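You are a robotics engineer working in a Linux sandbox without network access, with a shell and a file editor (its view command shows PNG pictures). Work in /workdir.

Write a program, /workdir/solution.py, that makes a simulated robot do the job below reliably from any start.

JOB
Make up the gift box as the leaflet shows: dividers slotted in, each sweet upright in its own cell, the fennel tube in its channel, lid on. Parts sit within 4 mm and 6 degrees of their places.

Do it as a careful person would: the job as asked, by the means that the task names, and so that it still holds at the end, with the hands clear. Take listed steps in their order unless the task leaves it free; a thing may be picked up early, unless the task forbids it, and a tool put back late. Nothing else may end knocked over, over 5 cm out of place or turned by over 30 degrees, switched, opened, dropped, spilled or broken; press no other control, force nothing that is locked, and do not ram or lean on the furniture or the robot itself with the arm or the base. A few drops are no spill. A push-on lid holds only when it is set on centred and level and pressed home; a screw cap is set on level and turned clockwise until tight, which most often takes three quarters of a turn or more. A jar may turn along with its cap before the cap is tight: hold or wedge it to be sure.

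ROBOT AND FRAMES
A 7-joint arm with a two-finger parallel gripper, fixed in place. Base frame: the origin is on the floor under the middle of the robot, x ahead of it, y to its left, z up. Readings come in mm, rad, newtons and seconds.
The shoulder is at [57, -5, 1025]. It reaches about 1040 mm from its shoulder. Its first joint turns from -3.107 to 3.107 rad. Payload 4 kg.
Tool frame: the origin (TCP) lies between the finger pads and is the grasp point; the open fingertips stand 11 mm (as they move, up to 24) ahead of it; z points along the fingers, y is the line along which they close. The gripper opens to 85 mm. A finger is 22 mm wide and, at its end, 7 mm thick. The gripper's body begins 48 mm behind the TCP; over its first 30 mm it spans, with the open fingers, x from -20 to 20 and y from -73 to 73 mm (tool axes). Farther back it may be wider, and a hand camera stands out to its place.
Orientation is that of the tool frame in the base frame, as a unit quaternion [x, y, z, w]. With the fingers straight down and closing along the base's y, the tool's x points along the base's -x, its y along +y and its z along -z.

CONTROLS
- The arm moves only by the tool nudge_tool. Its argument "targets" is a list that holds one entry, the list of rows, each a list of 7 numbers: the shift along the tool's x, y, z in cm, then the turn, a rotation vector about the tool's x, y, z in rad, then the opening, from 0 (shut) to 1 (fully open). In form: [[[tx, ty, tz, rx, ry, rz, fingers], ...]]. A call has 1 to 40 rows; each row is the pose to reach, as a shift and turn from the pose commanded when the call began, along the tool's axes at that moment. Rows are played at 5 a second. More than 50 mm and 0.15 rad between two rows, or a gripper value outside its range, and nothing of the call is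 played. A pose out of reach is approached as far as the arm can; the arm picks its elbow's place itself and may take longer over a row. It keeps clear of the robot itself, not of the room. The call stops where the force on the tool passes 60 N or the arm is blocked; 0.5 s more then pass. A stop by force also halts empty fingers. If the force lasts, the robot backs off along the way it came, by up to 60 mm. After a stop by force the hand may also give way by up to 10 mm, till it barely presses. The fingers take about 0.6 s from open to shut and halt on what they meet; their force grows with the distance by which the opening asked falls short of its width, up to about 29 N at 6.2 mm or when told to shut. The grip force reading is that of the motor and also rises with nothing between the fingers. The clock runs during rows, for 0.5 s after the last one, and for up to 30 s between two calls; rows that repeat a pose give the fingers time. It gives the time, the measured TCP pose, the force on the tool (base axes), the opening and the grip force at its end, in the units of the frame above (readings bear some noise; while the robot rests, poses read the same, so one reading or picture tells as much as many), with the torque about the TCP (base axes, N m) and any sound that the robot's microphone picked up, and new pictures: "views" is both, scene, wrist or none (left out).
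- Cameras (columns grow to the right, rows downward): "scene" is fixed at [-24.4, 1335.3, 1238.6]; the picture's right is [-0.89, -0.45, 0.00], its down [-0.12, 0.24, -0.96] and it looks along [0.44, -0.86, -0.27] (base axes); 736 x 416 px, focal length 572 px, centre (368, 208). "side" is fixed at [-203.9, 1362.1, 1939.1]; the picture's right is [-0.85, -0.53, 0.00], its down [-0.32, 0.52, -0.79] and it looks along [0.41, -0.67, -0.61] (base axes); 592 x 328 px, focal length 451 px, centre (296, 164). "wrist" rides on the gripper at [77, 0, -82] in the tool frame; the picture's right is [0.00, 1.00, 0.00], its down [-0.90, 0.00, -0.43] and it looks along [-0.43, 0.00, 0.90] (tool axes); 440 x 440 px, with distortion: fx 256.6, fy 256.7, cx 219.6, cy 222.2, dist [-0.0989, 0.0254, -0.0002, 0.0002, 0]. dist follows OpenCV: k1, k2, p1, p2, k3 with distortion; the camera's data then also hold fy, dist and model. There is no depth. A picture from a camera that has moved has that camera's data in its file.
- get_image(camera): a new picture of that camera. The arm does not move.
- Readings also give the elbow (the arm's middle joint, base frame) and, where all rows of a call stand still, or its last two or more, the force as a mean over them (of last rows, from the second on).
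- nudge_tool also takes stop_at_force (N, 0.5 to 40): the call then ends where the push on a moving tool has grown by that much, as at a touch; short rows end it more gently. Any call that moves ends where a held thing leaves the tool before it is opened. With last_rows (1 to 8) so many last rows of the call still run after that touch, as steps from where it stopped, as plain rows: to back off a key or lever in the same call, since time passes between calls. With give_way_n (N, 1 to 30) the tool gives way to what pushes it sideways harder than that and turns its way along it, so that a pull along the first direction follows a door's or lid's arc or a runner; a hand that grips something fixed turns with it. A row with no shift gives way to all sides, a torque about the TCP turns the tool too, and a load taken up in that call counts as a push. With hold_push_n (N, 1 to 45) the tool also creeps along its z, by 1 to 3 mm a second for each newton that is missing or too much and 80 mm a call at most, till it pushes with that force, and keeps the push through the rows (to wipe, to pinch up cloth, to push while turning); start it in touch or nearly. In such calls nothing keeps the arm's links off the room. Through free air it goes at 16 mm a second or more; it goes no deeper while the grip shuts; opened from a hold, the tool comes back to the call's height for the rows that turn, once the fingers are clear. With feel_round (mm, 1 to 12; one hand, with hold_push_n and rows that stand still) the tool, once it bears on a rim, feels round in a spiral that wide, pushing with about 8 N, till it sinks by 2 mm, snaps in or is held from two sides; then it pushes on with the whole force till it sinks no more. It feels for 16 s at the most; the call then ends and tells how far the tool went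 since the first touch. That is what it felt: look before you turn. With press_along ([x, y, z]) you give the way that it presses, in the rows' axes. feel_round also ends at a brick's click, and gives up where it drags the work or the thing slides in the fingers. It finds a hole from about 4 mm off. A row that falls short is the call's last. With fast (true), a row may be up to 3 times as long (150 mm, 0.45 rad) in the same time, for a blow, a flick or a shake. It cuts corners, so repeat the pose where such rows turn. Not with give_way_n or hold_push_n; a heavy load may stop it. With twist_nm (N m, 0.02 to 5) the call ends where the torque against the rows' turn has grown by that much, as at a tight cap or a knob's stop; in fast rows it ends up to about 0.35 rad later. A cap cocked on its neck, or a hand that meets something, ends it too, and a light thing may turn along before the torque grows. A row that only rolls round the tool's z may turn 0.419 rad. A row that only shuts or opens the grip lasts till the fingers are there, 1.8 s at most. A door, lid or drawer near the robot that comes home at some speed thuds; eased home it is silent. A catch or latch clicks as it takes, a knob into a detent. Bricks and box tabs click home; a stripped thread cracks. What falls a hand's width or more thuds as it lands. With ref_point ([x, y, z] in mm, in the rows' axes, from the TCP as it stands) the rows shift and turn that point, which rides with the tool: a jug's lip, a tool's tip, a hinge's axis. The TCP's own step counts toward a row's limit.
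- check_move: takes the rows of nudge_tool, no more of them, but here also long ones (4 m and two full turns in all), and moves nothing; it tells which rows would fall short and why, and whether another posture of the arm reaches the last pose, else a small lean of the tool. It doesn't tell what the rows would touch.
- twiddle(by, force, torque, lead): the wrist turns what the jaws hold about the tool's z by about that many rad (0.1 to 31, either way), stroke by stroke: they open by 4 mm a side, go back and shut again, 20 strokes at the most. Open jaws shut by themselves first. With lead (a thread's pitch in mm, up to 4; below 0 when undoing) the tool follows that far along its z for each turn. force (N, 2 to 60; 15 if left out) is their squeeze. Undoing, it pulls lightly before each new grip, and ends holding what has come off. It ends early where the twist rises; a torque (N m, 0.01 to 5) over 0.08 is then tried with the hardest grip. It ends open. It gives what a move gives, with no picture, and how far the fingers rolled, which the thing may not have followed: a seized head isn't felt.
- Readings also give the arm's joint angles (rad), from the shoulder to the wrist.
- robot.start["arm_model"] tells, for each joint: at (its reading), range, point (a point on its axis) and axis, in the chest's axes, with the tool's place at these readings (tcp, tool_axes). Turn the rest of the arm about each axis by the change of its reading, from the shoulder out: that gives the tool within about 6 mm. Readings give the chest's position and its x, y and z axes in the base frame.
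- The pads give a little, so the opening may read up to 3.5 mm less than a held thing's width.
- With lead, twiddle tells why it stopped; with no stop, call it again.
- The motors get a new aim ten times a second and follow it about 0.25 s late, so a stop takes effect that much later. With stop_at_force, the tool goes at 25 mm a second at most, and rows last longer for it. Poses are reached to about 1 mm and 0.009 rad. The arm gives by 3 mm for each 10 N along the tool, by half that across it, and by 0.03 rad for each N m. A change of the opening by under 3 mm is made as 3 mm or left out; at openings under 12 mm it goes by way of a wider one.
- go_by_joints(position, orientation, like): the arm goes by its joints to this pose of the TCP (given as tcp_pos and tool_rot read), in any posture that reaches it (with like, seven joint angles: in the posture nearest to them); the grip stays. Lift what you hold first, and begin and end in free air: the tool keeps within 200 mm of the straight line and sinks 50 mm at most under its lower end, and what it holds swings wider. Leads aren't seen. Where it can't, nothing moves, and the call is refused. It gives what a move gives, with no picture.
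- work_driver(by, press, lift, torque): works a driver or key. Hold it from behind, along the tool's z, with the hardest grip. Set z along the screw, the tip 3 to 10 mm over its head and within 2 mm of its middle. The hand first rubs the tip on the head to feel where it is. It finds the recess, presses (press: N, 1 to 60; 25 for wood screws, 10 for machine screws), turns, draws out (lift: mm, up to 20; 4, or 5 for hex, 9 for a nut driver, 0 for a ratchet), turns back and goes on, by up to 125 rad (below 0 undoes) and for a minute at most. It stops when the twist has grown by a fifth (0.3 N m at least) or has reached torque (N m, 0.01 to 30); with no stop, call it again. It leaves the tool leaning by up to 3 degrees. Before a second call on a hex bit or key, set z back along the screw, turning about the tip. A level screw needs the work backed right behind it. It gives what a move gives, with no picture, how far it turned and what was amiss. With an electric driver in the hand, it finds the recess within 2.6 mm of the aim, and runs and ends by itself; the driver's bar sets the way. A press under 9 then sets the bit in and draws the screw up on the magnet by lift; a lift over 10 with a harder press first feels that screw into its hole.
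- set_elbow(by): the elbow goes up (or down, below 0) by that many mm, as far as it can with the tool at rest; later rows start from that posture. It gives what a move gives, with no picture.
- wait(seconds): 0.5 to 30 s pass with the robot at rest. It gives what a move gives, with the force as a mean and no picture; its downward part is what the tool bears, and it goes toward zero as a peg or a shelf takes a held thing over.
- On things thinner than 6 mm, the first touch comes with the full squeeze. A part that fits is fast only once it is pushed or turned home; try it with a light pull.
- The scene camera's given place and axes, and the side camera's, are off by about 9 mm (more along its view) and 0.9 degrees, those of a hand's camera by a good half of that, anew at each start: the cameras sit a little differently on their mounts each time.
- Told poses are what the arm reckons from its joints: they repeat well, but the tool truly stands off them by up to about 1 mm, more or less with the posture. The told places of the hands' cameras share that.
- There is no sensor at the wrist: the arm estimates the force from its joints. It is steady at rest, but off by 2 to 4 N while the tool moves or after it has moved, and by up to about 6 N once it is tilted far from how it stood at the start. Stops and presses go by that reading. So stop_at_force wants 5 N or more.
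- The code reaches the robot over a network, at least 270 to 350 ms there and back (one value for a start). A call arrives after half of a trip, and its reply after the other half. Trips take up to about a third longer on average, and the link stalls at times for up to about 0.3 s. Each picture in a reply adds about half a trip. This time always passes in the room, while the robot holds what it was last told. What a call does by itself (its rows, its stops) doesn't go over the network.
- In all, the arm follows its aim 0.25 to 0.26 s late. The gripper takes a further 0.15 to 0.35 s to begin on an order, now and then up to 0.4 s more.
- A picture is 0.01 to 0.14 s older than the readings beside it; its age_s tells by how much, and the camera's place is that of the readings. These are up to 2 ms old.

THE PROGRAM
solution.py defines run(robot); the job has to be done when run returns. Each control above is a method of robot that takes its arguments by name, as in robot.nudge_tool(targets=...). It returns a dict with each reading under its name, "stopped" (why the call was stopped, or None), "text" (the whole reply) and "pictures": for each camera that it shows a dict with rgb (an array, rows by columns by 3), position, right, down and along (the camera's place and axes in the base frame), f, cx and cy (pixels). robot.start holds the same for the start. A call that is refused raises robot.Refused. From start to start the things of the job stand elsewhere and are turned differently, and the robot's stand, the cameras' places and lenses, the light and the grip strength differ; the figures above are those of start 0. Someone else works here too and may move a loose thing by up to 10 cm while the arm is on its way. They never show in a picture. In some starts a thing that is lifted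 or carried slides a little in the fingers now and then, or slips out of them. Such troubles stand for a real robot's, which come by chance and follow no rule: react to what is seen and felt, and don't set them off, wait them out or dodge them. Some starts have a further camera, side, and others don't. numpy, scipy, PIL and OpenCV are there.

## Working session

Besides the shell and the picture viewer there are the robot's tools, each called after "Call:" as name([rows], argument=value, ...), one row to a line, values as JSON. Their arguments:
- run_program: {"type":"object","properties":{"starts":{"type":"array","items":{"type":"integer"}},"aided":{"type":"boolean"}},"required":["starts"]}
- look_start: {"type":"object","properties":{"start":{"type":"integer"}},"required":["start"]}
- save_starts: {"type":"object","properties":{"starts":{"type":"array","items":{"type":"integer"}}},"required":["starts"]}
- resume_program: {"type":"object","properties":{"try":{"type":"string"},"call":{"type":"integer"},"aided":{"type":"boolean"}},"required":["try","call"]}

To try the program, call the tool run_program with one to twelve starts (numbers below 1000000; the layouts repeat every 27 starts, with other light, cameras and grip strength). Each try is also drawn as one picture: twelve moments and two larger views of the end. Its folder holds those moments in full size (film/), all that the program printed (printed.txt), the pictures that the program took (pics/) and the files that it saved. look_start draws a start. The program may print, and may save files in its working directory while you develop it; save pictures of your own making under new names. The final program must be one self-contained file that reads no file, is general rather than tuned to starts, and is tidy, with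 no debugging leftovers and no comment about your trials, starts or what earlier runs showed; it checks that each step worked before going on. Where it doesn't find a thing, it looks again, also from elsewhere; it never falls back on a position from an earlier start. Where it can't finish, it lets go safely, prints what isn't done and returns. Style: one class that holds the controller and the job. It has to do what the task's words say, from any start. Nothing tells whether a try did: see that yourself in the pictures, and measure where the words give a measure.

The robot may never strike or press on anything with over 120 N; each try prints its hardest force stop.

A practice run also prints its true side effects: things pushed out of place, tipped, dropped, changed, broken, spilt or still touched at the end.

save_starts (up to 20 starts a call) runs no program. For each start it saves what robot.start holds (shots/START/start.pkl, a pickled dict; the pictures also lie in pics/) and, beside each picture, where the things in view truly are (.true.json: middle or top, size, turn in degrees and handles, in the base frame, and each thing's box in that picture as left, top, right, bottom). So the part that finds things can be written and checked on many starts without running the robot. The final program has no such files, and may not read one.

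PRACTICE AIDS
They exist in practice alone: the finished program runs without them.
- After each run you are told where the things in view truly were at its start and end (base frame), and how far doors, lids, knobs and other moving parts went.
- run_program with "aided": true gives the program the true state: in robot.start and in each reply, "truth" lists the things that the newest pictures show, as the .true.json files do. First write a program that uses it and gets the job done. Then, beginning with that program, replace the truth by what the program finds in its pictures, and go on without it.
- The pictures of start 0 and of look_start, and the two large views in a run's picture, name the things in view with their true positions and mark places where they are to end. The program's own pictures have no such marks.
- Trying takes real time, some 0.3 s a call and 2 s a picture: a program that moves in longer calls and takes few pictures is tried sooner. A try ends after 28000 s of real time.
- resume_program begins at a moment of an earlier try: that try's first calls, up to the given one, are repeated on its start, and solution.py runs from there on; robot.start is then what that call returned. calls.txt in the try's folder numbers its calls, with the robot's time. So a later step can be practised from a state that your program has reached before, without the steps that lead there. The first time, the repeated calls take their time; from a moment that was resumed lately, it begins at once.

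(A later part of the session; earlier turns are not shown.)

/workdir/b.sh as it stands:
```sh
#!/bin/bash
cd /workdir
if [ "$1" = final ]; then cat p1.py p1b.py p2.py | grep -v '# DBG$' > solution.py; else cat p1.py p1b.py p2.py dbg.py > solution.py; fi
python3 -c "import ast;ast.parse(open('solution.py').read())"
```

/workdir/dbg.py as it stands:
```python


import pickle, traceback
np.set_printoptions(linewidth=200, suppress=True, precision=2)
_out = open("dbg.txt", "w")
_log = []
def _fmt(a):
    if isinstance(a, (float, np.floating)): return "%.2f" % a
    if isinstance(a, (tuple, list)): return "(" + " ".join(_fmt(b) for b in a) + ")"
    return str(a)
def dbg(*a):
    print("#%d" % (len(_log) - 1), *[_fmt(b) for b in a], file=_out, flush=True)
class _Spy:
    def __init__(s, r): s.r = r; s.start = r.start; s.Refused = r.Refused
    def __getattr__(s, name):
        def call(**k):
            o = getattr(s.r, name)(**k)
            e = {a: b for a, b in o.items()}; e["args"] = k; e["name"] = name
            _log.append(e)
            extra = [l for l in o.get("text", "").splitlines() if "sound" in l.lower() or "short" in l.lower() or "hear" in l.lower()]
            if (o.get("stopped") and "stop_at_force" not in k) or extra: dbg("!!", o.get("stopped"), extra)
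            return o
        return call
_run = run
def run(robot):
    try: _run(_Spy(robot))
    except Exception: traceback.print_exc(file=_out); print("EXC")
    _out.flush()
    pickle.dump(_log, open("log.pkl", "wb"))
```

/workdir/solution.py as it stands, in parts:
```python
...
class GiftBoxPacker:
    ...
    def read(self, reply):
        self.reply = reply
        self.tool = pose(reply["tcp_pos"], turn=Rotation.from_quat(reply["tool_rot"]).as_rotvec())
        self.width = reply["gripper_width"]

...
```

```bash
cd /workdir && grep -E "DROP|WALL|RESCUE|fallen |plan|righting|sweet\?|Error|LOST|!!|slide" runs/047_start2025/dbg.txt | cut -c1-150 | awk '!/sweet\? .* \(\[/ || 1' | uniq | head -190
```

```text
#22 DROP [661.41  93.37 835.53] [657.6 119.6 840.6] 
#25 RESCUE pink 2 11 [661.   123.56 808.44]
#31   fallen 0.59 [696.37 122.46 779.77] 167.02
#31   plan 34.33 (42 35)
#43   righting 34.32
#48 RESCUE pink 2 11 [ 717.36 -154.45  783.6 ]
#54   fallen 0.62 [ 702.93 -156.71  781.25] 76.76
#54   plan 2.08 (42 35)
#58   righting 4.16
#63 RESCUE pink 2 11 [ 717.02 -154.31  788.35]
#69   fallen 0.78 [ 713.54 -158.04  777.1 ] 13.32
#69   sweet? pink (69 35) None
#81   sweet? pink (69 35) ([ 1.12 -0.14] 0.00 1.00)
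#104   slide (3.10 3.20 3.70 3.60 2.90 1.30 1.20 3.20 3.20 5.30)
#105 WALL [596.12  59.7  760.  ]
#107 RESCUE peda 2 11 [596.12  59.7  760.  ]
#113   fallen 0.64 [608.53  76.72 773.58] 2.22
#113   sweet? peda (23 35) None
#125   sweet? peda (23 35) ([-1.55  1.33] 0.00 0.97)
#148   slide (0.90 0.90 1.10 1.10 1.40 0.90 0.90 3.20)
#149 WALL [596.19  59.9  760.  ]
#151 RESCUE barfi 2 11 [596.19  59.9  760.  ]
#157   fallen 0.71 [607.31  74.71 771.22] 6.05
#157   sweet? barfi (-23 35) None
#173   slide (2.40 2.80 1.80 1.90 2.30 2.30 1.00 2.10 3.50 3.50 5.30)
#175   sweet? barfi (-23 35) None
#187   sweet? barfi (-23 35) ([-0.18  0.88] 2.45 0.99)
#195 DROP [742.92 186.86 835.31] [753.2 209.6 835.4] 
#198 RESCUE laddu 2 10 [756.32 213.41 803.19]
#204   fallen 0.54 [742.93 200.34 784.84] 76.60
#204   plan 25.84 (38 31)
#208 RESCUE laddu 2 10 [742.93 200.34 784.84]
#214   fallen 0.54 [743.9  200.38 784.23] 73.75
#214   plan 28.34 (35.50 35)
#237 !! stopped in row 4: the held thing left the tool; the commanded pose is now the measured one ()
#241 RESCUE laddu 2 10 [743.9  200.38 784.23]
#247   fallen 0.53 [749.56 202.92 783.05] 73.46
#247   plan 39.33 (33.50 33)
#251 RESCUE laddu 2 10 [749.56 202.92 783.05]
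#257   fallen 0.53 [748.88 202.69 782.79] 77.07
#257   plan 41.97 (38 31)
#266 !! stopped in row 4: the held thing left the tool; the commanded pose is now the measured one ()
#268   righting 20.16
#273 RESCUE laddu 2 10 [ 566.1  -201.52  784.47]
#279   fallen 0.44 [ 566.57 -204.05  781.08] 78.13
#279   plan 2.77 (42 35)
#283   righting 0.89
#288 RESCUE laddu 2 10 [ 565.53 -202.69  782.65]
#294   fallen 0.78 [ 567.03 -204.25  774.42] 21.64
#294   sweet? laddu (-69 35) None
#306   sweet? laddu (-69 35) ([-0.74  0.95] 0.00 0.87)
#318 DROP [623.44 145.18 835.49] [621.2 169.5 835. ] 
#321 RESCUE peda 2 11 [624.2  173.26 802.77]
#327   fallen 0.69 [629.6  112.61 783.46] 99.25
#327   plan 25.98 (43 36)
#337 !! stopped in row 4: the held thing left the tool; the commanded pose is now the measured one ()
#337 LOST peda [630.2 120.4 848.1] 32.40 32.18
#339 RESCUE peda 2 11 [629.6  112.61 783.46]
#345   fallen 0.67 [635.02 119.22 780.96] 81.76
#345   plan 32.97 (42 35)
#355   righting 5.23
#360 RESCUE peda 2 11 [653.98 -99.31 781.28]
#366   fallen 0.66 [ 652.87 -104.84  776.6 ] 1.86
#366   sweet? peda (69 -11) None
#378   sweet? peda (69 -11) ([-0.14 -1.12] 0.00 0.92)
#383 !! stopped in row 4: the held thing left the tool; the commanded pose is now the measured one ()
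#397   slide (2.10 2.00 1.90 1.90 3.90)
#398 WALL [596.26  60.08 760.  ]
#400 RESCUE barfi 2 10 [596.26  60.08 760.  ]
#406   fallen 0.71 [596.81  60.4  771.42] 6.38
#406   sweet? barfi (23 -11) None
#420   sweet? barfi (23 -11) ([ 0.18 -0.88] 0.38 1.00)
#425 !! stopped in row 4: the held thing left the tool; the commanded pose is now the measured one ()
#429 DROP [661.46 118.52 835.4 ] [669.  142.6 834.9] 
#432 RESCUE laddu 2 10 [672.03 146.44 802.68]
#438   fallen 0.70 [659.23 120.29 799.77] 8.06
#438   plan 1.20 (42 35)
#443 !! stopped in row 4: the held thing left the tool; the commanded pose is now the measured one ()
#445   righting 0.03
#450 RESCUE laddu 2 10 [ 566.3  -203.08  780.27]
#456   fallen 0.77 [ 562.98 -204.    776.36] 16.95
#456   sweet? laddu (-23 -11) None
#468   sweet? laddu (-23 -11) ([ 0.6  -2.07] 0.00 0.94)
#476 DROP [708.09 184.38 835.22] [710.3 209.5 835.4] 
#479 RESCUE pink 2 11 [713.21 213.29 803.17]
#485   fallen 0.74 [697.95 169.18 799.48] 30.42
#485   plan 1.23 (42 35)
#489   righting 0.09
#494 RESCUE pink 2 11 [694.12 -28.17 781.56]
#500   fallen 0.79 [698.25 -33.22 778.02] 14.61
#500   sweet? pink (-69 -11) None
#514   sweet? pink (-69 -11) ([-0.63 -0.49] 0.00 1.00)
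#528 DROP [589.94 160.8  835.4 ] [588.7 185.6 835.2] 
#531 RESCUE barfi 2 11 [591.68 189.26 802.96]
#537   fallen 0.69 [588.4  147.79 782.62] 81.64
#537   plan 33.25 (34.50 34)
#559 LOST barfi [595.3 142.3 855.2] 28.40 28.03
#560 RESCUE barfi 2 11 [588.4  147.79 782.62]
#566   fallen 0.71 [593.15 145.57 784.29] 82.14
#566   plan 32.44 (32.50 32)
#570 RESCUE barfi 2 11 [593.15 145.57 784.29]
#576   fallen 0.72 [593.35 145.91 782.81] 80.52
#576   plan 46.69 (34.50 34)
#590 LOST barfi [596.  141.9 855.3] 28.00 27.79
#591 RESCUE barfi 2 11 [593.35 145.91 782.81]
#597   fallen 0.72 [593.27 145.74 784.58] 79.94
#597   plan 43.86 (37.50 37)
#625 RESCUE barfi 2 11 [593.27 145.74 784.58]
#631   fallen 0.70 [591.17 145.04 782.63] 84.11
#631   plan 47.58 (32.50 32)
#635 RESCUE barfi 2 11 [591.17 145.04 782.63]
#641   fallen 0.69 [590.51 145.61 783.34] 80.54
#641   plan 49.30 (45 38)
#671 RESCUE barfi 2 11 [590.51 145.61 783.34]
#677   fallen 0.72 [591.52 145.49 782.7 ] 81.81
#677   plan 58.53 (34.50 34)
#693 !! stopped in row 5: the held thing left the tool; the commanded pose is now the measured one ()
#694 LOST barfi [595.2 142.4 855.2] 27.20 27.17
#695 RESCUE barfi 2 11 [591.52 145.49 782.7 ]
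#701   fallen 0.71 [593.61 144.65 783.59] 82.96
#701   plan 56.47 (31.50 31)
#703   sweet? barfi (69 -57) None
    raise RuntimeError(f"no {name} was found")
RuntimeError: no barfi was found
```

View /workdir/runs/047_start2025/film.png

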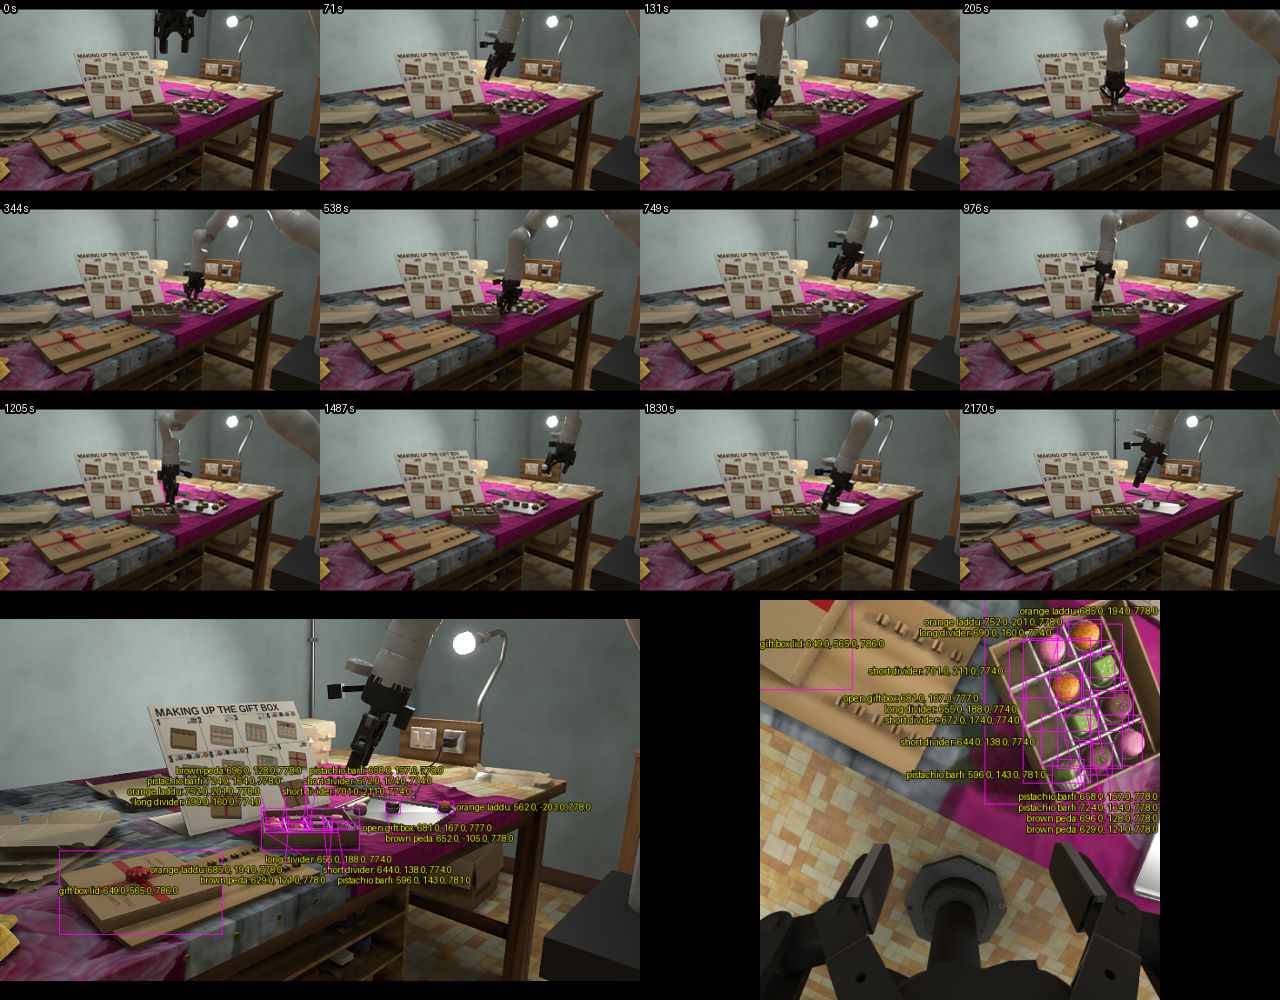

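```bash
cd /workdir && ./b.sh final && awk 'length>120{print FILENAME": "FNR": "length}' solution.py; grep -n -i "dbg\|traceback\|pickle\|open(" solution.py; python3 -m pyflakes solution.py 2>&1 | head; python3 - <<'EOF'
import ast,re,collections
src=open('solution.py').read()
t=ast.parse(src)
names=[n.name for n in ast.walk(t) if isinstance(n,(ast.FunctionDef,ast.ClassDef))]
for n in t.body:
    if isinstance(n,ast.Assign):
        for x in ast.walk(n.targets[0]):
            if isinstance(x,ast.Name): names.append(x.id)
    if isinstance(n,(ast.Import,ast.ImportFrom)):
        names+= [a.asname or a.name for a in n.names]
for n in names:
    if len(re.findall(r'\b'+n+r'\b',src))<2: print('unused',n)
# unused locals
for f in ast.walk(t):
    if isinstance(f,ast.FunctionDef):
        st={x.id for x in ast.walk(f) if isinstance(x,ast.Name) and isinstance(x.ctx,ast.Store)}
        ld={x.id for x in ast.walk(f) if isinstance(x,ast.Name) and isinstance(x.ctx,ast.Load)}
        if st-ld-{'_'}: print(f.name,st-ld)
EOF
wc -l solution.py; sed -n 110,420p solution.py
```

```text
python3.13: No module named pyflakes
unused __init__
2038 solution.py


def tilt_of(frame):
    return np.arccos(np.clip(frame[2, 2], -1, 1))


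def turn_of(frame):
    return Rotation.from_matrix(frame[:3, :3]).as_rotvec()


def shifted(frame, dx=0.0, dy=0.0, dz=0.0):
    return pose((dx, dy, dz)) @ frame


def apart(a, b):
    return np.linalg.norm(a[:3, 3] - b[:3, 3])


def aligned(frame, like, period=np.pi):
    """The frame, turned about its z by whole periods to point most like another."""
    return frame @ pose(yaw=period * np.round(wrap(yaw_of(like) - yaw_of(frame)) / period))


def lengthwise(point, way):
    """A frame at a point with its x axis along a unit vector and its y axis level."""
    return pose(point, np.arctan2(way[1], way[0])) @ pose(turn=(0, -np.arcsin(way[2]), 0))


def corners(xs, ys, zs):
    """All points with one of these values in each axis."""
    return np.array(list(product(xs, ys, zs)), float)


def tip_length(opening):
    """How far the fingertips stand ahead of the TCP; they swing on 57.5 mm links."""
    return np.sqrt(57.5 ** 2 - (opening / 2 - 5.5) ** 2) - 33.0


def bearing(point):
    """The direction from the shoulder to a point."""
    return np.arctan2(point[1] - SHOULDER[1], point[0] - SHOULDER[0])


def outward(yaw, point, period=np.pi):
    """Of the yaws that differ from this one by whole periods, the one that points most away from the robot."""
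    return bearing(point) + wrap(yaw - bearing(point), period)


def hand_axes(heading, pitch, roll=0.0):
    """Fingers down and the camera toward the heading; a pitch above 0 turns the fingers that way too."""
    return pose(yaw=heading) @ pose(turn=(np.pi, 0, 0)) @ pose(turn=(0, pitch, 0)) @ pose(turn=(roll, 0, 0))


def hand_pose(tips, axes, opening):
    """The tool's pose with the middle of its fingertips at a point."""
    return pose(tips) @ axes @ pose((0, 0, -tip_length(opening)))


def heading_and_lean(tool):
    """Splits the tool's orientation into a heading and a lean, a level rotation vector."""
    axis = np.cross([0, 0, -1], tool[:3, 2])
    lean = axis / np.sinc(np.arccos(np.clip(-tool[2, 2], -1, 1)) / np.pi)
    return yaw_of(pose(turn=-lean) @ tool), lean


def stretch(tool):
    """The distance from the shoulder to the wrist."""
    return np.linalg.norm(apply(tool, (0, 0, -WRIST_TO_TCP)) - SHOULDER)


def in_reach(tool, rise=0.0):
    return STRETCH[0] <= stretch(tool) and stretch(shifted(tool, dz=rise)) <= STRETCH[1]


def twist(tool):
    """How far the camera is turned from facing away from the robot."""
    return abs(wrap(heading_and_lean(tool)[0] - bearing(tool[:3, 3])))


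def eye_pose(point, height, heading, pitch, back=0.0):
    """A tool pose in reach with the camera that high over a point, and that far back from it."""
    eye = np.add(point, [0, 0, height]) - back * pose(yaw=heading)[:3, 0]
    for _ in range(60):
        tool = pose(eye) @ hand_axes(heading, pitch) @ pose(-CAMERA_IN_TOOL)
        if in_reach(tool):
            break
        way = np.sign(stretch(tool) - STRETCH[0])
        pitch = np.clip(pitch + way * DEG, 10 * DEG, 28 * DEG)
        eye = eye - 4 * way * pose(yaw=bearing(point))[:3, 0]
    return tool


# ---------------------------------------------------------------- pictures

def balanced(rgb, gains):
    """The picture with a gain on each colour, but for what is overexposed."""
    return np.minimum(rgb * gains ** ramp(rgb, 255, 235), 255).astype(np.float32)


def make_view(picture, mount, tool, opening, gains=1.0):
    """A wrist picture with its corrected colours and camera pose, and a mask of what the fingers leave free."""
    told = pose(picture["position"])
    axes = np.column_stack([picture["right"], picture["down"], picture["along"]])
    told[:3, :3] = Rotation.from_matrix(axes).as_matrix()
    rgb = balanced(np.asarray(picture["rgb"], np.float32), gains)
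    view = SimpleNamespace(
        rgb=rgb, told=told, camera=told @ mount, tool=tool,
        lens=np.array([[picture["f"], 0, picture["cx"]],
                       [0, picture.get("fy", picture["f"]), picture["cy"]], [0, 0, 1]]),
        dist=np.array(picture.get("dist", np.zeros(5)), float),
        free=np.zeros(rgb.shape[:2], np.uint8))
    view.free[2:int(0.9 * rgb.shape[0]), 2:-2] = 1
    tip = tip_length(opening)
    for side in (-1, 1):
        inner = side * (opening / 2 - 2)
        hide(view, apply(tool, corners((-13, 13), (inner, inner + side * 17), (tip + 2, tip - 45))))
        hide(view, apply(tool, corners((-20, 20), (inner - side * 8, side * 75), (tip - 47, -48))))
    return view


def project(view, points):
    """The pixels that points fall on."""
    local = apply(inverse(view.camera), points)
    depth = np.maximum(local[..., 2], 1.0)
    x, y = local[..., 0] / depth, local[..., 1] / depth
    r2 = np.minimum(x * x + y * y, 2.5)
    k1, k2, p1, p2, k3 = view.dist
    radial = 1 + r2 * (k1 + r2 * (k2 + r2 * k3))
    u = x * radial + 2 * p1 * x * y + p2 * (r2 + 2 * x * x)
    v = y * radial + 2 * p2 * x * y + p1 * (r2 + 2 * y * y)
    return np.stack([u, v], -1) * np.diag(view.lens)[:2] + view.lens[:2, 2]


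def altered(view, **changes):
    return SimpleNamespace(**{**vars(view), **changes})


def hide(view, points):
    """Marks the outline of these points as covered."""
    outline = cv2.convexHull(np.clip(project(view, points), -3000, 3000).astype(np.int32))
    cv2.fillConvexPoly(view.free, outline, 0)


def sample(view, points):
    """The colours at a 2-D array of points, and whether each is in free sight."""
    where = np.clip(project(view, points), -3000, 3000).astype(np.float32)
    colours = cv2.remap(view.rgb, where, None, cv2.INTER_CUBIC)
    return np.maximum(colours, 0), cv2.remap(view.free, where, None, cv2.INTER_NEAREST) > 0


def grid(half_x, half_y, step):
    nx, ny = int(half_x / step), int(half_y / step)
    return np.meshgrid(np.arange(-nx, nx + 1) * step, np.arange(-ny, ny + 1) * step)


def plan(view, frame, half_x, half_y, step):
    """The picture as it falls on the x-y plane of a frame: colours, sight mask, x and y."""
    x, y = grid(half_x, half_y, step)
    colours, seen = sample(view, apply(frame, np.stack([x, y, 0 * x], -1)))
    return colours, seen, x, y


def ramp(value, zero, one):
    return np.clip((value - zero) / (one - zero), 0, 1)


def likeness(colours, material, gain=1.0):
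    """From 0 to 1: how much each colour looks like the material. A gain above 1 allows for shade."""
    colours = np.ascontiguousarray(colours, np.float32)
    hue, sat, val = np.moveaxis(cv2.cvtColor(colours + 1, cv2.COLOR_RGB2HSV), -1, 0)
    glare, val = ramp(val, 235, 250), gain * val

    def near(middle, half, soft):
        return ramp(np.abs(wrap(hue - middle, 360)), half + soft, half)

    if material == "card":
        return near(35, 15, 12) * ramp(sat, 0.14, 0.26)
    if material == "white":
        return ramp(sat, 0.30, 0.16) * ramp(val, 50, 110)
    if material == "divider":  # in colours scaled to make its lit edge 200
        bluish = (colours[..., 2] + 1) / (colours[..., 0] + 1)
        return ramp(sat, 0.2, 0.1) * ramp(val, 130, 200) * ramp(bluish, 1.10, 1.04)
    if material == "ribbon":
        return near(0, 9, 9) * ramp(sat, 0.40, 0.58) * ramp(val, 25, 45)
    if material == "laddu":
        return near(29, 8, 5) * ramp(sat, 0.58, 0.68) * ramp(val, 60, 90)
    if material == "barfi":
        return near(88, 24, 14) * ramp(sat, 0.20, 0.32) * ramp(val, 25, 50)
    if material == "peda":
        return near(17, 9, 5) * ramp(sat, 0.20, 0.31) * ramp(sat, 0.80, 0.70) * ramp(val, 20, 35)
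    if material == "sprinkle":
        return near(78, 30, 8) * ramp(sat, 0.10, 0.20)
    if material == "pink":
        tinted = ramp(sat, 0.08 - 0.06 * glare, 0.16 - 0.1 * glare) * ramp(sat, 0.66, 0.54)
        return near(332 - 10 * glare, 16 + 10 * glare, 10) * tinted * ramp(val, 70, 110)
    if material == "cap":
        return near(46 + 5 * glare, 7 + 5 * glare, 4) * ramp(sat + 0.15 * glare, 0.42, 0.55) * ramp(val, 50, 90)
    return near(85, 35, 15) * ramp(sat * (1 + 2 * glare), 0.08, 0.16) * ramp(val, 60, 100)  # fennel


def mean_over(mask):
    return mask.astype(np.float32) / max(1, mask.sum())


def sweep(layers, template, reach, step, yaws):
    """Slides a template over plan layers at each yaw. Gives, per cell, the best score and its yaw."""
    x, y = grid(reach, reach, step)
    best = np.full(layers[0].shape, -np.inf, np.float32)
    best_yaw = np.zeros(layers[0].shape)
    for yaw in yaws:
        u, v = np.cos(yaw) * x + np.sin(yaw) * y, np.cos(yaw) * y - np.sin(yaw) * x
        score = sum(cv2.filter2D(layer.astype(np.float32), -1, kernel, borderType=cv2.BORDER_CONSTANT)
                    for layer, kernel in zip(layers, template(u, v)))
        best_yaw[score > best] = yaw
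        best = np.maximum(best, score)
    return best, best_yaw


def peak(score, yaws, x, y, centre, z):
    """The best cell of a sweep: its score and pose."""
    at = np.unravel_index(np.argmax(score), score.shape)
    return float(score[at]), pose((centre[0] + x[at], centre[1] + y[at], z), yaws[at])


# ---------------------------------------------------------------- edges

def find_edges(view, frame, edges, span, material=None, chunk=10.0):
    """Looks for a model's straight edges within span of where the frame puts them.

    An edge is (axis, place, z, start, end, side): the line where that axis equals place.
    With a material, it is where the material ends toward side; without, any step in colour.
    Gives one row per piece found: its ray in the camera's axes, axis, place and z.
    """
    step = max(0.2, span / 16)
    offsets = np.arange(-span - 1.6, span + 1.61, step)
    inside = np.abs(offsets) <= span
    hits = []
    for axis, place, z, start, end, side in edges:
        pieces = max(1, int((end - start) / chunk))
        along = start + (np.arange(pieces * 6) + 0.5) * (end - start) / (pieces * 6)
        points = np.full((len(along), len(offsets), 3), float(z))
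        points[..., axis] = place + offsets
        points[..., 1 - axis] = along[:, None]
        colours, seen = sample(view, apply(frame, points))
        profiles = colours.reshape(pieces, 6, -1, 3).mean(1)
        seen = seen.reshape(pieces, -1).all(1)
        if material:
            slope = -side * gaussian_filter1d(likeness(profiles, material), 0.7 / step, 1, order=1) / step
            least = 0.12
        else:
            slope = np.linalg.norm(gaussian_filter1d(profiles, 0.3 / step, 1, order=1), axis=2) / step
            least = 7.0
        for piece in np.flatnonzero(seen):
            i = np.argmax(np.where(inside, slope[piece], -np.inf))
            before, top, after = slope[piece, i - 1:i + 2]
            if top < least or top < before or top < after:
                continue
            point = points[piece * 6:piece * 6 + 6, i].mean(0)
            point[axis] += step * 0.5 * (before - after) / min(before - 2 * top + after, -1e-9)
            ray = apply(inverse(view.camera) @ frame, point)
            hits.append([*ray / np.linalg.norm(ray), axis, place, z])
    return np.array(hits).reshape(-1, 6)


def edge_errors(camera, frame, hits):
    """How far each piece of edge lies from its line in the model."""
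    local = inverse(frame) @ camera
    rays = hits[:, :3] @ local[:3, :3].T
    points = local[:3, 3] + rays * ((hits[:, 5] - local[2, 3]) / rays[:, 2])[:, None]
    return np.where(hits[:, 3] == 0, points[:, 0], points[:, 1]) - hits[:, 4]


def fit_edges(view, frame, hits, tolerance, slack):
    """Moves a frame onto its edges. Slack is the likely error in x, y, z and about these axes."""
    slack = np.asarray(slack, float)

    def moved(change):
        return frame @ pose(change[:3] * slack[:3], turn=change[3:] * slack[3:])

    def errors(change):
        misfit = edge_errors(view.camera, moved(change), hits) / tolerance
        return np.r_[np.sign(misfit) * np.sqrt(np.log1p(misfit ** 2)), 1.5 * change]

    return moved(least_squares(errors, np.zeros(6)).x)


# ---------------------------------------------------------------- the box

def rim_edges(half, z, margin):
    """The four sides of a level rectangle, short of its corners by a margin."""
    return [(axis, side * half[axis], z, margin - half[1 - axis], half[1 - axis] - margin, side)
            for axis in (0, 1) for side in (-1, 1)]


def over_box(box, x, y):
    local = apply(inverse(box), np.stack([x, y, 0 * x], -1))
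    return np.all(np.abs(local[..., :2]) < BOX_HALF, -1)


def box_outline(view, box):
    """The edges that part the box from the cloth: its rim, or the foot of a wall that faces the camera."""
    eye = apply(inverse(box), view.camera[:3, 3])
    return [(axis, place, 0.0 if side * (eye[axis] - place) > 0 else z, start, end, side)
            for axis, place, z, start, end, side in rim_edges(BOX_HALF, BOX_HEIGHT, 5)]


def box_edges(view, box):
    """The rim's edges, but for those that are seen too close to another one."""
    eye = apply(inverse(box), view.camera[:3, 3])
    outer = [edge for edge in rim_edges(BOX_HALF, BOX_HEIGHT, 5)
             if not -1 < edge[5] * (eye[edge[0]] - edge[1]) < 12]
```

Call:
run_program(starts=[3001,3002,3003,3004,3005,3006,3007,3008,3009,3010])

```text
start 3001: the program ran to its end; ended at 909 s after 358 calls; force stops 0; side effects: none; picture: runs/048_start3001/film.png
truly, at the start (base frame, mm): open gift box middle [627.0, 202.0, 777.0], turned -6.0 degrees; long divider middle [568.0, 466.0, 778.0], turned 3.0 degrees; long divider middle [569.0, 441.0, 778.0], turned 3.0 degrees; short divider middle [570.0, 416.0, 778.0], turned 3.0 degrees; short divider middle [571.0, 391.0, 778.0], turned 3.0 degrees; short divider middle [573.0, 366.0, 778.0], turned 3.0 degrees; gift box lid middle [599.0, 598.0, 786.0], turned 16.0 degrees; orange laddu middle [507.0, 5.0, 778.0], turned -91.0 degrees; orange laddu middle [506.0, -59.0, 778.0], turned -91.0 degrees; orange laddu middle [493.0, -139.0, 778.0], turned -5.0 degrees; pistachio barfi middle [559.0, 3.0, 778.0], turned -91.0 degrees; pistachio barfi middle [558.0, -61.0, 778.0], turned -91.0 degrees; pistachio barfi middle [556.0, -125.0, 778.0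], turned -91.0 degrees; brown peda middle [611.0, 2.0, 778.0], turned -91.0 degrees; brown peda middle [610.0, -62.0, 778.0], turned -91.0 degrees; brown peda middle [608.0, -126.0, 778.0], turned -91.0 degrees
truly, at the end (base frame, mm): open gift box middle [628.0, 202.0, 777.0], turned -6.0 degrees; long divider middle [630.0, 214.0, 774.0], turned -6.0 degrees; long divider middle [625.0, 169.0, 774.0], turned -6.0 degrees; short divider middle [581.0, 197.0, 774.0], turned 84.0 degrees; short divider middle [627.0, 191.0, 774.0], turned 84.0 degrees; short divider middle [673.0, 187.0, 774.0], turned 84.0 degrees; gift box lid middle [628.0, 202.0, 797.0], turned -6.0 degrees; orange laddu middle [604.0, 194.0, 778.0], turned -97.0 degrees; orange laddu middle [563.0, 245.0, 778.0], turned -83.0 degrees; orange laddu middle [644.0, 144.0, 778.0], turned 89.0 degrees; pistachio barfi middle [691.0, 139.0, 778.0], turned -96.0 degrees; pistachio barfi middle [609.0, 240.0, 778.0], turned -96.0 degrees; pistachio barfi middle [650.0, 189.0, 778.0], turned -96.0 degrees; brown peda middle [654.0, 233.0, 778.0], turned -95.0 degrees; brown peda middle [694.0, 184.0, 778.0], turned -81.0 degrees; brown peda middle [555.0, 154.0, 778.0], turned -88.0 degrees
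The gift box is made up.

start 3002: the program ran to its end; ended at 971 s after 393 calls; force stops 0; side effects: none; picture: runs/048_start3002/film.png
truly, at the start (base frame, mm): open gift box middle [585.0, 91.0, 777.0], turned -66.0 degrees; long divider middle [574.0, 362.0, 778.0], turned 1.0 degrees; long divider middle [575.0, 337.0, 778.0], turned 1.0 degrees; short divider middle [575.0, 312.0, 778.0], turned 1.0 degrees; short divider middle [576.0, 287.0, 778.0], turned 1.0 degrees; short divider middle [576.0, 262.0, 778.0], turned 1.0 degrees; gift box lid middle [532.0, 541.0, 785.0], turned 93.0 degrees; orange laddu middle [492.0, -105.0, 778.0], turned 166.0 degrees; orange laddu middle [501.0, -185.0, 778.0], turned -93.0 degrees; orange laddu middle [498.0, -249.0, 778.0], turned -93.0 degrees; pistachio barfi middle [556.0, -124.0, 778.0], turned -93.0 degrees; pistachio barfi middle [553.0, -188.0, 778.0], turned -93.0 degrees; pistachio barfi middle [550.0, -252.0, 778.0], turned -93.0 degrees; brown peda middle [608.0, -127.0, 778.0], turned -93.0 degrees; brown peda middle [605.0, -191.0, 778.0], turned -93.0 degrees; brown peda middle [605.0, -240.0, 778.0], turned 179.0 degrees
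truly, at the end (base frame, mm): open gift box middle [585.0, 91.0, 777.0], turned -66.0 degrees; long divider middle [596.0, 96.0, 774.0], turned -66.0 degrees; long divider middle [554.0, 77.0, 774.0], turned -66.0 degrees; short divider middle [556.0, 128.0, 774.0], turned 24.0 degrees; short divider middle [574.0, 86.0, 774.0], turned 24.0 degrees; short divider middle [594.0, 44.0, 774.0], turned 24.0 degrees; gift box lid middle [586.0, 91.0, 797.0], turned 114.0 degrees; orange laddu middle [565.0, 108.0, 778.0], turned -156.0 degrees; orange laddu middle [588.0, 168.0, 778.0], turned -140.0 degrees; orange laddu middle [540.0, 49.0, 778.0], turned -45.0 degrees; pistachio barfi middle [607.0, 126.0, 778.0], turned -65.0 degrees; pistachio barfi middle [585.0, 66.0, 778.0], turned -65.0 degrees; pistachio barfi middle [560.0, 6.0, 778.0], turned -66.0 degrees; brown peda middle [504.0, 129.0, 778.0], turned -44.0 degrees; brown peda middle [626.0, 84.0, 778.0], turned -117.0 degrees; brown peda middle [602.0, 22.0, 778.0], turned 140.0 degrees
The gift box is made up.

start 3003: the program ran to its end; ended at 916 s after 377 calls; force stops 0; side effects: none; picture: runs/048_start3003/film.png
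truly, at the start (base frame, mm): open gift box middle [602.0, 78.0, 777.0], turned 5.0 degrees; long divider middle [614.0, 358.0, 778.0], turned 2.0 degrees; long divider middle [615.0, 333.0, 778.0], turned 2.0 degrees; short divider middle [616.0, 308.0, 778.0], turned 2.0 degrees; short divider middle [617.0, 283.0, 778.0], turned 2.0 degrees; short divider middle [618.0, 258.0, 778.0], turned 2.0 degrees; gift box lid middle [608.0, 481.0, 786.0], turned -88.0 degrees; orange laddu middle [502.0, -92.0, 778.0], turned -96.0 degrees; orange laddu middle [495.0, -156.0, 778.0], turned -96.0 degrees; orange laddu middle [488.0, -219.0, 778.0], turned -96.0 degrees; pistachio barfi middle [553.0, -98.0, 778.0], turned -96.0 degrees; pistachio barfi middle [547.0, -161.0, 778.0], turned -96.0 degrees; pistachio barfi middle [540.0, -225.0, 778.0], turned -96.0 degrees; brown peda middle [605.0, -103.0, 778.0], turned -96.0 degrees; brown peda middle [598.0, -167.0, 778.0], turned -96.0 degrees; brown peda middle [591.0, -230.0, 778.0], turned -96.0 degrees
truly, at the end (base frame, mm): open gift box middle [603.0, 78.0, 777.0], turned 5.0 degrees; long divider middle [602.0, 90.0, 774.0], turned 5.0 degrees; long divider middle [606.0, 44.0, 774.0], turned 5.0 degrees; short divider middle [558.0, 63.0, 774.0], turned 95.0 degrees; short divider middle [603.0, 67.0, 774.0], turned 95.0 degrees; short divider middle [650.0, 71.0, 774.0], turned 95.0 degrees; gift box lid middle [604.0, 77.0, 797.0], turned -175.0 degrees; orange laddu middle [629.0, 23.0, 778.0], turned -166.0 degrees; orange laddu middle [579.0, 66.0, 778.0], turned -70.0 degrees; orange laddu middle [532.0, 107.0, 778.0], turned -72.0 degrees; pistachio barfi middle [676.0, 28.0, 778.0], turned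 -85.0 degrees; pistachio barfi middle [627.0, 69.0, 778.0], turned -85.0 degrees; pistachio barfi middle [577.0, 111.0, 778.0], turned -84.0 degrees; brown peda middle [539.0, 16.0, 778.0], turned -77.0 degrees; brown peda middle [670.0, 73.0, 778.0], turned -73.0 degrees; brown peda middle [622.0, 114.0, 778.0], turned -73.0 degrees
The gift box is made up.

start 3004: the program ran to its end; ended at 853 s after 320 calls; force stops 0; side effects: none; picture: runs/048_start3004/film.png
truly, at the start (base frame, mm): open gift box middle [715.0, 145.0, 777.0], turned 124.0 degrees; long divider middle [670.0, 420.0, 778.0], turned 0.0 degrees; long divider middle [670.0, 395.0, 778.0], turned 0.0 degrees; short divider middle [670.0, 370.0, 778.0], turned 0.0 degrees; short divider middle [670.0, 345.0, 778.0], turned 0.0 degrees; short divider middle [670.0, 320.0, 778.0], turned 0.0 degrees; gift box lid middle [681.0, 572.0, 786.0], turned -31.0 degrees; orange laddu middle [601.0, -68.0, 778.0], turned -88.0 degrees; orange laddu middle [604.0, -131.0, 778.0], turned -88.0 degrees; orange laddu middle [606.0, -195.0, 778.0], turned -88.0 degrees; pistachio barfi middle [653.0, -65.0, 778.0], turned -88.0 degrees; pistachio barfi middle [655.0, -129.0, 778.0], turned -88.0 degrees; pistachio barfi middle [658.0, -193.0, 778.0], turned -88.0 degrees; brown peda middle [705.0, -63.0, 778.0], turned -88.0 degrees; brown peda middle [707.0, -127.0, 778.0], turned -88.0 degrees; brown peda middle [710.0, -191.0, 778.0], turned -88.0 degrees
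truly, at the end (base frame, mm): open gift box middle [715.0, 144.0, 777.0], turned 124.0 degrees; long divider middle [705.0, 138.0, 774.0], turned -56.0 degrees; long divider middle [743.0, 164.0, 774.0], turned -56.0 degrees; short divider middle [750.0, 113.0, 774.0], turned 34.0 degrees; short divider middle [724.0, 151.0, 774.0], turned 34.0 degrees; short divider middle [698.0, 189.0, 774.0], turned 34.0 degrees; gift box lid middle [716.0, 145.0, 797.0], turned -56.0 degrees; orange laddu middle [724.0, 68.0, 778.0], turned -134.0 degrees; orange laddu middle [737.0, 132.0, 778.0], turned -43.0 degrees; orange laddu middle [749.0, 196.0, 778.0], turned -31.0 degrees; pistachio barfi middle [699.0, 106.0, 778.0], turned -55.0 degrees; pistachio barfi middle [711.0, 170.0, 778.0], turned -55.0 degrees; pistachio barfi middle [723.0, 234.0, 778.0], turned -55.0 degrees; brown peda middle [802.0, 118.0, 778.0], turned -43.0 degrees; brown peda middle [686.0, 208.0, 778.0], turned -134.0 degrees; brown peda middle [674.0, 145.0, 778.0], turned -44.0 degrees
The gift box is made up.

start 3005: the program ran to its end; ended at 903 s after 349 calls; force stops 0; side effects: none; picture: runs/048_start3005/film.png
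truly, at the start (base frame, mm): open gift box middle [727.0, 141.0, 777.0], turned 115.0 degrees; long divider middle [657.0, 420.0, 778.0], turned 1.0 degrees; long divider middle [657.0, 395.0, 778.0], turned 1.0 degrees; short divider middle [657.0, 370.0, 778.0], turned 1.0 degrees; short divider middle [658.0, 345.0, 778.0], turned 1.0 degrees; short divider middle [658.0, 320.0, 778.0], turned 1.0 degrees; gift box lid middle [674.0, 603.0, 786.0], turned 22.0 degrees; orange laddu middle [594.0, -58.0, 778.0], turned -91.0 degrees; orange laddu middle [592.0, -122.0, 778.0], turned -91.0 degrees; orange laddu middle [591.0, -186.0, 778.0], turned -91.0 degrees; pistachio barfi middle [646.0, -59.0, 778.0], turned -91.0 degrees; pistachio barfi middle [644.0, -123.0, 778.0], turned -91.0 degrees; pistachio barfi middle [643.0, -187.0, 778.0], turned -91.0 degrees; brown peda middle [698.0, -60.0, 778.0], turned -91.0 degrees; brown peda middle [696.0, -124.0, 778.0], turned -91.0 degrees; brown peda middle [695.0, -188.0, 778.0], turned -91.0 degrees
truly, at the end (base frame, mm): open gift box middle [727.0, 141.0, 777.0], turned 115.0 degrees; long divider middle [716.0, 136.0, 774.0], turned -65.0 degrees; long divider middle [759.0, 156.0, 774.0], turned -65.0 degrees; short divider middle [756.0, 104.0, 774.0], turned 25.0 degrees; short divider middle [737.0, 146.0, 774.0], turned 25.0 degrees; short divider middle [718.0, 188.0, 774.0], turned 25.0 degrees; gift box lid middle [728.0, 142.0, 797.0], turned -65.0 degrees; orange laddu middle [748.0, 125.0, 778.0], turned -60.0 degrees; orange laddu middle [725.0, 64.0, 778.0], turned -147.0 degrees; orange laddu middle [769.0, 188.0, 778.0], turned -50.0 degrees; pistachio barfi middle [749.0, 229.0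, 778.0], turned -67.0 degrees; pistachio barfi middle [729.0, 167.0, 778.0], turned -64.0 degrees; pistachio barfi middle [706.0, 106.0, 778.0], turned -65.0 degrees; brown peda middle [709.0, 209.0, 778.0], turned -157.0 degrees; brown peda middle [806.0, 103.0, 778.0], turned -57.0 degrees; brown peda middle [686.0, 148.0, 778.0], turned -43.0 degrees
The gift box is made up.

start 3006: the program ran to its end; ended at 852 s after 334 calls; force stops 0; side effects: none; picture: runs/048_start3006/film.png
truly, at the start (base frame, mm): open gift box middle [719.0, 74.0, 777.0], turned 113.0 degrees; long divider middle [666.0, 374.0, 778.0], turned -5.0 degrees; long divider middle [664.0, 349.0, 778.0], turned -5.0 degrees; short divider middle [662.0, 324.0, 778.0], turned -5.0 degrees; short divider middle [660.0, 299.0, 778.0], turned -5.0 degrees; short divider middle [658.0, 274.0, 778.0], turned -5.0 degrees; gift box lid middle [663.0, 541.0, 786.0], turned -97.0 degrees; orange laddu middle [607.0, -113.0, 778.0], turned -95.0 degrees; orange laddu middle [601.0, -177.0, 778.0], turned -95.0 degrees; orange laddu middle [595.0, -241.0, 778.0], turned -95.0 degrees; pistachio barfi middle [659.0, -118.0, 778.0], turned -95.0 degrees; pistachio barfi middle [653.0, -182.0, 778.0], turned -95.0 degrees; pistachio barfi middle [647.0, -245.0, 778.0], turned -95.0 degrees; brown peda middle [711.0, -123.0, 778.0], turned -95.0 degrees; brown peda middle [705.0, -187.0, 778.0], turned -95.0 degrees; brown peda middle [699.0, -250.0, 778.0], turned -95.0 degrees
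truly, at the end (base frame, mm): open gift box middle [721.0, 75.0, 777.0], turned 112.0 degrees; long divider middle [711.0, 71.0, 774.0], turned -68.0 degrees; long divider middle [753.0, 87.0, 774.0], turned -68.0 degrees; short divider middle [749.0, 36.0, 774.0], turned 22.0 degrees; short divider middle [732.0, 79.0, 774.0], turned 22.0 degrees; short divider middle [715.0, 122.0, 774.0], turned 22.0 degrees; gift box lid middle [720.0, 75.0, 797.0], turned -68.0 degrees; orange laddu middle [770.0, 120.0, 778.0], turned -55.0 degrees; orange laddu middle [744.0, 58.0, 778.0], turned -54.0 degrees; orange laddu middle [717.0, -5.0, 778.0], turned -125.0 degrees; pistachio barfi middle [701.0, 38.0, 778.0], turned -61.0 degrees; pistachio barfi middle [728.0, 99.0, 778.0], turned -61.0 degrees; pistachio barfi middle [754.0, 160.0, 778.0], turned -66.0 degrees; brown peda middle [686.0, 82.0, 778.0], turned -65.0 degrees; brown peda middle [711.0, 141.0, 778.0], turned -148.0 degrees; brown peda middle [806.0, 31.0, 778.0], turned -62.0 degrees
The gift box is made up.

start 3007: the program ran to its end; ended at 945 s after 373 calls; force stops 0; side effects: none; picture: runs/048_start3007/film.png
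truly, at the start (base frame, mm): open gift box middle [545.0, 98.0, 777.0], turned 68.0 degrees; long divider middle [520.0, 370.0, 778.0], turned 0.0 degrees; long divider middle [520.0, 345.0, 778.0], turned 0.0 degrees; short divider middle [520.0, 320.0, 778.0], turned 0.0 degrees; short divider middle [520.0, 295.0, 778.0], turned 0.0 degrees; short divider middle [520.0, 270.0, 778.0], turned 0.0 degrees; gift box lid middle [545.0, 536.0, 786.0], turned 16.0 degrees; orange laddu middle [446.0, -134.0, 778.0], turned -85.0 degrees; orange laddu middle [452.0, -198.0, 778.0], turned -85.0 degrees; orange laddu middle [457.0, -261.0, 778.0], turned -85.0 degrees; pistachio barfi middle [498.0, -129.0, 778.0], turned -85.0 degrees; pistachio barfi middle [504.0, -193.0, 778.0], turned -85.0 degrees; pistachio barfi middle [509.0, -257.0, 778.0], turned -85.0 degrees; brown peda middle [550.0, -125.0, 778.0], turned -85.0 degrees; brown peda middle [555.0, -189.0, 778.0], turned -85.0 degrees; brown peda middle [561.0, -252.0, 778.0], turned -85.0 degrees
truly, at the end (base frame, mm): open gift box middle [545.0, 98.0, 777.0], turned 67.0 degrees; long divider middle [534.0, 103.0, 774.0], turned 67.0 degrees; long divider middle [576.0, 85.0, 774.0], turned 67.0 degrees; short divider middle [537.0, 52.0, 774.0], turned -23.0 degrees; short divider middle [556.0, 95.0, 774.0], turned -23.0 degrees; short divider middle [573.0, 137.0, 774.0], turned -23.0 degrees; gift box lid middle [545.0, 535.0, 786.0], turned 16.0 degrees; orange laddu middle [487.0, 47.0, 778.0], turned 12.0 degrees; orange laddu middle [546.0, 73.0, 778.0], turned -84.0 degrees; orange laddu middle [606.0, 99.0, 778.0], turned -72.0 degrees; pistachio barfi middle [564.0, 116.0, 778.0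], turned -113.0 degrees; pistachio barfi middle [505.0, 91.0, 778.0], turned -113.0 degrees; pistachio barfi middle [625.0, 141.0, 778.0], turned -113.0 degrees; brown peda middle [571.0, 13.0, 778.0], turned -90.0 degrees; brown peda middle [580.0, 157.0, 778.0], turned 7.0 degrees; brown peda middle [523.0, 131.0, 778.0], turned -73.0 degrees
Stopped: several tries failed. Not done: putting the lid on.

start 3008: the program ran to its end; ended at 745 s after 274 calls; force stops 0; side effects: none; picture: runs/048_start3008/film.png
truly, at the start (base frame, mm): open gift box middle [545.0, 227.0, 777.0], turned -39.0 degrees; long divider middle [570.0, 516.0, 778.0], turned 6.0 degrees; long divider middle [572.0, 491.0, 778.0], turned 6.0 degrees; short divider middle [575.0, 466.0, 778.0], turned 6.0 degrees; short divider middle [578.0, 441.0, 778.0], turned 6.0 degrees; short divider middle [580.0, 416.0, 778.0], turned 6.0 degrees; gift box lid middle [542.0, 717.0, 785.0], turned 5.0 degrees; orange laddu middle [459.0, 42.0, 778.0], turned -96.0 degrees; orange laddu middle [453.0, -22.0, 778.0], turned -96.0 degrees; orange laddu middle [447.0, -86.0, 778.0], turned -96.0 degrees; pistachio barfi middle [511.0, 37.0, 778.0], turned -96.0 degrees; pistachio barfi middle [505.0, -27.0, 778.0], turned -96.0 degrees; pistachio barfi middle [499.0, -91.0, 778.0], turned -96.0 degrees; brown peda middle [563.0, 32.0, 778.0], turned -96.0 degrees; brown peda middle [557.0, -32.0, 778.0], turned -96.0 degrees; brown peda middle [551.0, -96.0, 778.0], turned -96.0 degrees
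truly, at the end (base frame, mm): open gift box middle [545.0, 227.0, 777.0], turned -39.0 degrees; long divider middle [552.0, 237.0, 774.0], turned -39.0 degrees; long divider middle [523.0, 201.0, 774.0], turned -39.0 degrees; short divider middle [502.0, 248.0, 774.0], turned 51.0 degrees; short divider middle [538.0, 219.0, 774.0], turned 51.0 degrees; short divider middle [574.0, 190.0, 774.0], turned 51.0 degrees; gift box lid middle [545.0, 228.0, 797.0], turned -39.0 degrees; orange laddu middle [520.0, 233.0, 778.0], turned -52.0 degrees; orange laddu middle [514.0, 299.0, 778.0], turned -133.0 degrees; orange laddu middle [527.0, 169.0, 778.0], turned -27.0 degrees; pistachio barfi middle [550.0, 269.0, 778.0], turned -38.0 degrees; pistachio barfi middle [556.0, 204.0, 778.0], turned -38.0 degrees; pistachio barfi middle [562.0, 139.0, 778.0], turned -38.0 degrees; brown peda middle [592.0, 176.0, 778.0], turned -134.0 degrees; brown peda middle [584.0, 241.0, 778.0], turned -44.0 degrees; brown peda middle [457.0, 226.0, 778.0], turned -37.0 degrees
The gift box is made up.

start 3009: the program ran to its end; ended at 1634 s after 524 calls; force stops 0; side effects: none; picture: runs/048_start3009/film.png
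truly, at the start (base frame, mm): open gift box middle [676.0, 106.0, 777.0], turned -85.0 degrees; long divider middle [693.0, 359.0, 778.0], turned -4.0 degrees; long divider middle [691.0, 334.0, 778.0], turned -4.0 degrees; short divider middle [690.0, 309.0, 778.0], turned -4.0 degrees; short divider middle [688.0, 284.0, 778.0], turned -4.0 degrees; short divider middle [686.0, 259.0, 778.0], turned -4.0 degrees; gift box lid middle [708.0, 491.0, 786.0], turned 4.0 degrees; orange laddu middle [594.0, -98.0, 778.0], turned -88.0 degrees; orange laddu middle [596.0, -162.0, 778.0], turned -88.0 degrees; orange laddu middle [598.0, -226.0, 778.0], turned -88.0 degrees; pistachio barfi middle [646.0, -96.0, 778.0], turned -88.0 degrees; pistachio barfi middle [648.0, -160.0, 778.0], turned -88.0 degrees; pistachio barfi middle [650.0, -224.0, 778.0], turned -88.0 degrees; brown peda middle [698.0, -95.0, 778.0], turned -88.0 degrees; brown peda middle [700.0, -159.0, 778.0], turned -88.0 degrees; brown peda middle [702.0, -223.0, 778.0], turned -88.0 degrees
truly, at the end (base frame, mm): open gift box middle [676.0, 106.0, 777.0], turned -85.0 degrees; long divider middle [588.0, 311.0, 770.0], turned -94.0 degrees; long divider middle [687.0, 107.0, 774.0], turned 95.0 degrees; short divider middle [690.0, 309.0, 778.0], turned -4.0 degrees; short divider middle [689.0, 284.0, 778.0], turned -4.0 degrees; short divider middle [687.0, 259.0, 778.0], turned -4.0 degrees; gift box lid middle [707.0, 489.0, 786.0], turned 9.0 degrees; orange laddu middle [594.0, -98.0, 778.0], turned -88.0 degrees; orange laddu middle [596.0, -162.0, 778.0], turned -88.0 degrees; orange laddu middle [598.0, -226.0, 778.0], turned -88.0 degrees; pistachio barfi middle [646.0, -96.0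, 778.0], turned -88.0 degrees; pistachio barfi middle [648.0, -160.0, 778.0], turned -88.0 degrees; pistachio barfi middle [650.0, -224.0, 778.0], turned -88.0 degrees; brown peda middle [698.0, -95.0, 778.0], turned -88.0 degrees; brown peda middle [700.0, -159.0, 778.0], turned -88.0 degrees; brown peda middle [702.0, -223.0, 778.0], turned -88.0 degrees
Stopped: several tries failed. Not done: slotting in the dividers; putting the sweets in their cells; laying the fennel tube in its channel; checking the sweets once more; putting the lid on.

start 3010: the program ran to its end; ended at 800 s after 299 calls; force stops 0; side effects: none; picture: runs/048_start3010/film.png
truly, at the start (base frame, mm): open gift box middle [589.0, 186.0, 777.0], turned 121.0 degrees; long divider middle [560.0, 458.0, 778.0], turned 7.0 degrees; long divider middle [563.0, 433.0, 778.0], turned 7.0 degrees; short divider middle [566.0, 408.0, 778.0], turned 7.0 degrees; short divider middle [569.0, 383.0, 778.0], turned 7.0 degrees; short divider middle [571.0, 358.0, 778.0], turned 7.0 degrees; gift box lid middle [552.0, 640.0, 786.0], turned 107.0 degrees; orange laddu middle [447.0, -8.0, 778.0], turned -88.0 degrees; orange laddu middle [449.0, -72.0, 778.0], turned -88.0 degrees; orange laddu middle [451.0, -136.0, 778.0], turned -88.0 degrees; pistachio barfi middle [499.0, -6.0, 778.0], turned -88.0 degrees; pistachio barfi middle [501.0, -70.0, 778.0], turned -88.0 degrees; pistachio barfi middle [503.0, -134.0, 778.0], turned -88.0 degrees; brown peda middle [551.0, -5.0, 778.0], turned -88.0 degrees; brown peda middle [553.0, -69.0, 778.0], turned -88.0 degrees; brown peda middle [555.0, -133.0, 778.0], turned -88.0 degrees
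truly, at the end (base frame, mm): open gift box middle [590.0, 186.0, 777.0], turned 121.0 degrees; long divider middle [579.0, 180.0, 774.0], turned -59.0 degrees; long divider middle [619.0, 203.0, 774.0], turned -59.0 degrees; short divider middle [623.0, 152.0, 774.0], turned 31.0 degrees; short divider middle [599.0, 191.0, 774.0], turned 31.0 degrees; short divider middle [576.0, 231.0, 774.0], turned 31.0 degrees; gift box lid middle [590.0, 185.0, 797.0], turned 121.0 degrees; orange laddu middle [595.0, 110.0, 778.0], turned -141.0 degrees; orange laddu middle [609.0, 173.0, 778.0], turned -52.0 degrees; orange laddu middle [627.0, 235.0, 778.0], turned -31.0 degrees; pistachio barfi middle [603.0, 275.0, 778.0], turned -60.0 degrees; pistachio barfi middle [571.0, 148.0, 778.0], turned -59.0 degrees; pistachio barfi middle [587.0, 211.0, 778.0], turned -58.0 degrees; brown peda middle [548.0, 187.0, 778.0], turned -61.0 degrees; brown peda middle [565.0, 252.0, 778.0], turned -137.0 degrees; brown peda middle [672.0, 156.0, 778.0], turned -39.0 degrees
The gift box is made up.
```

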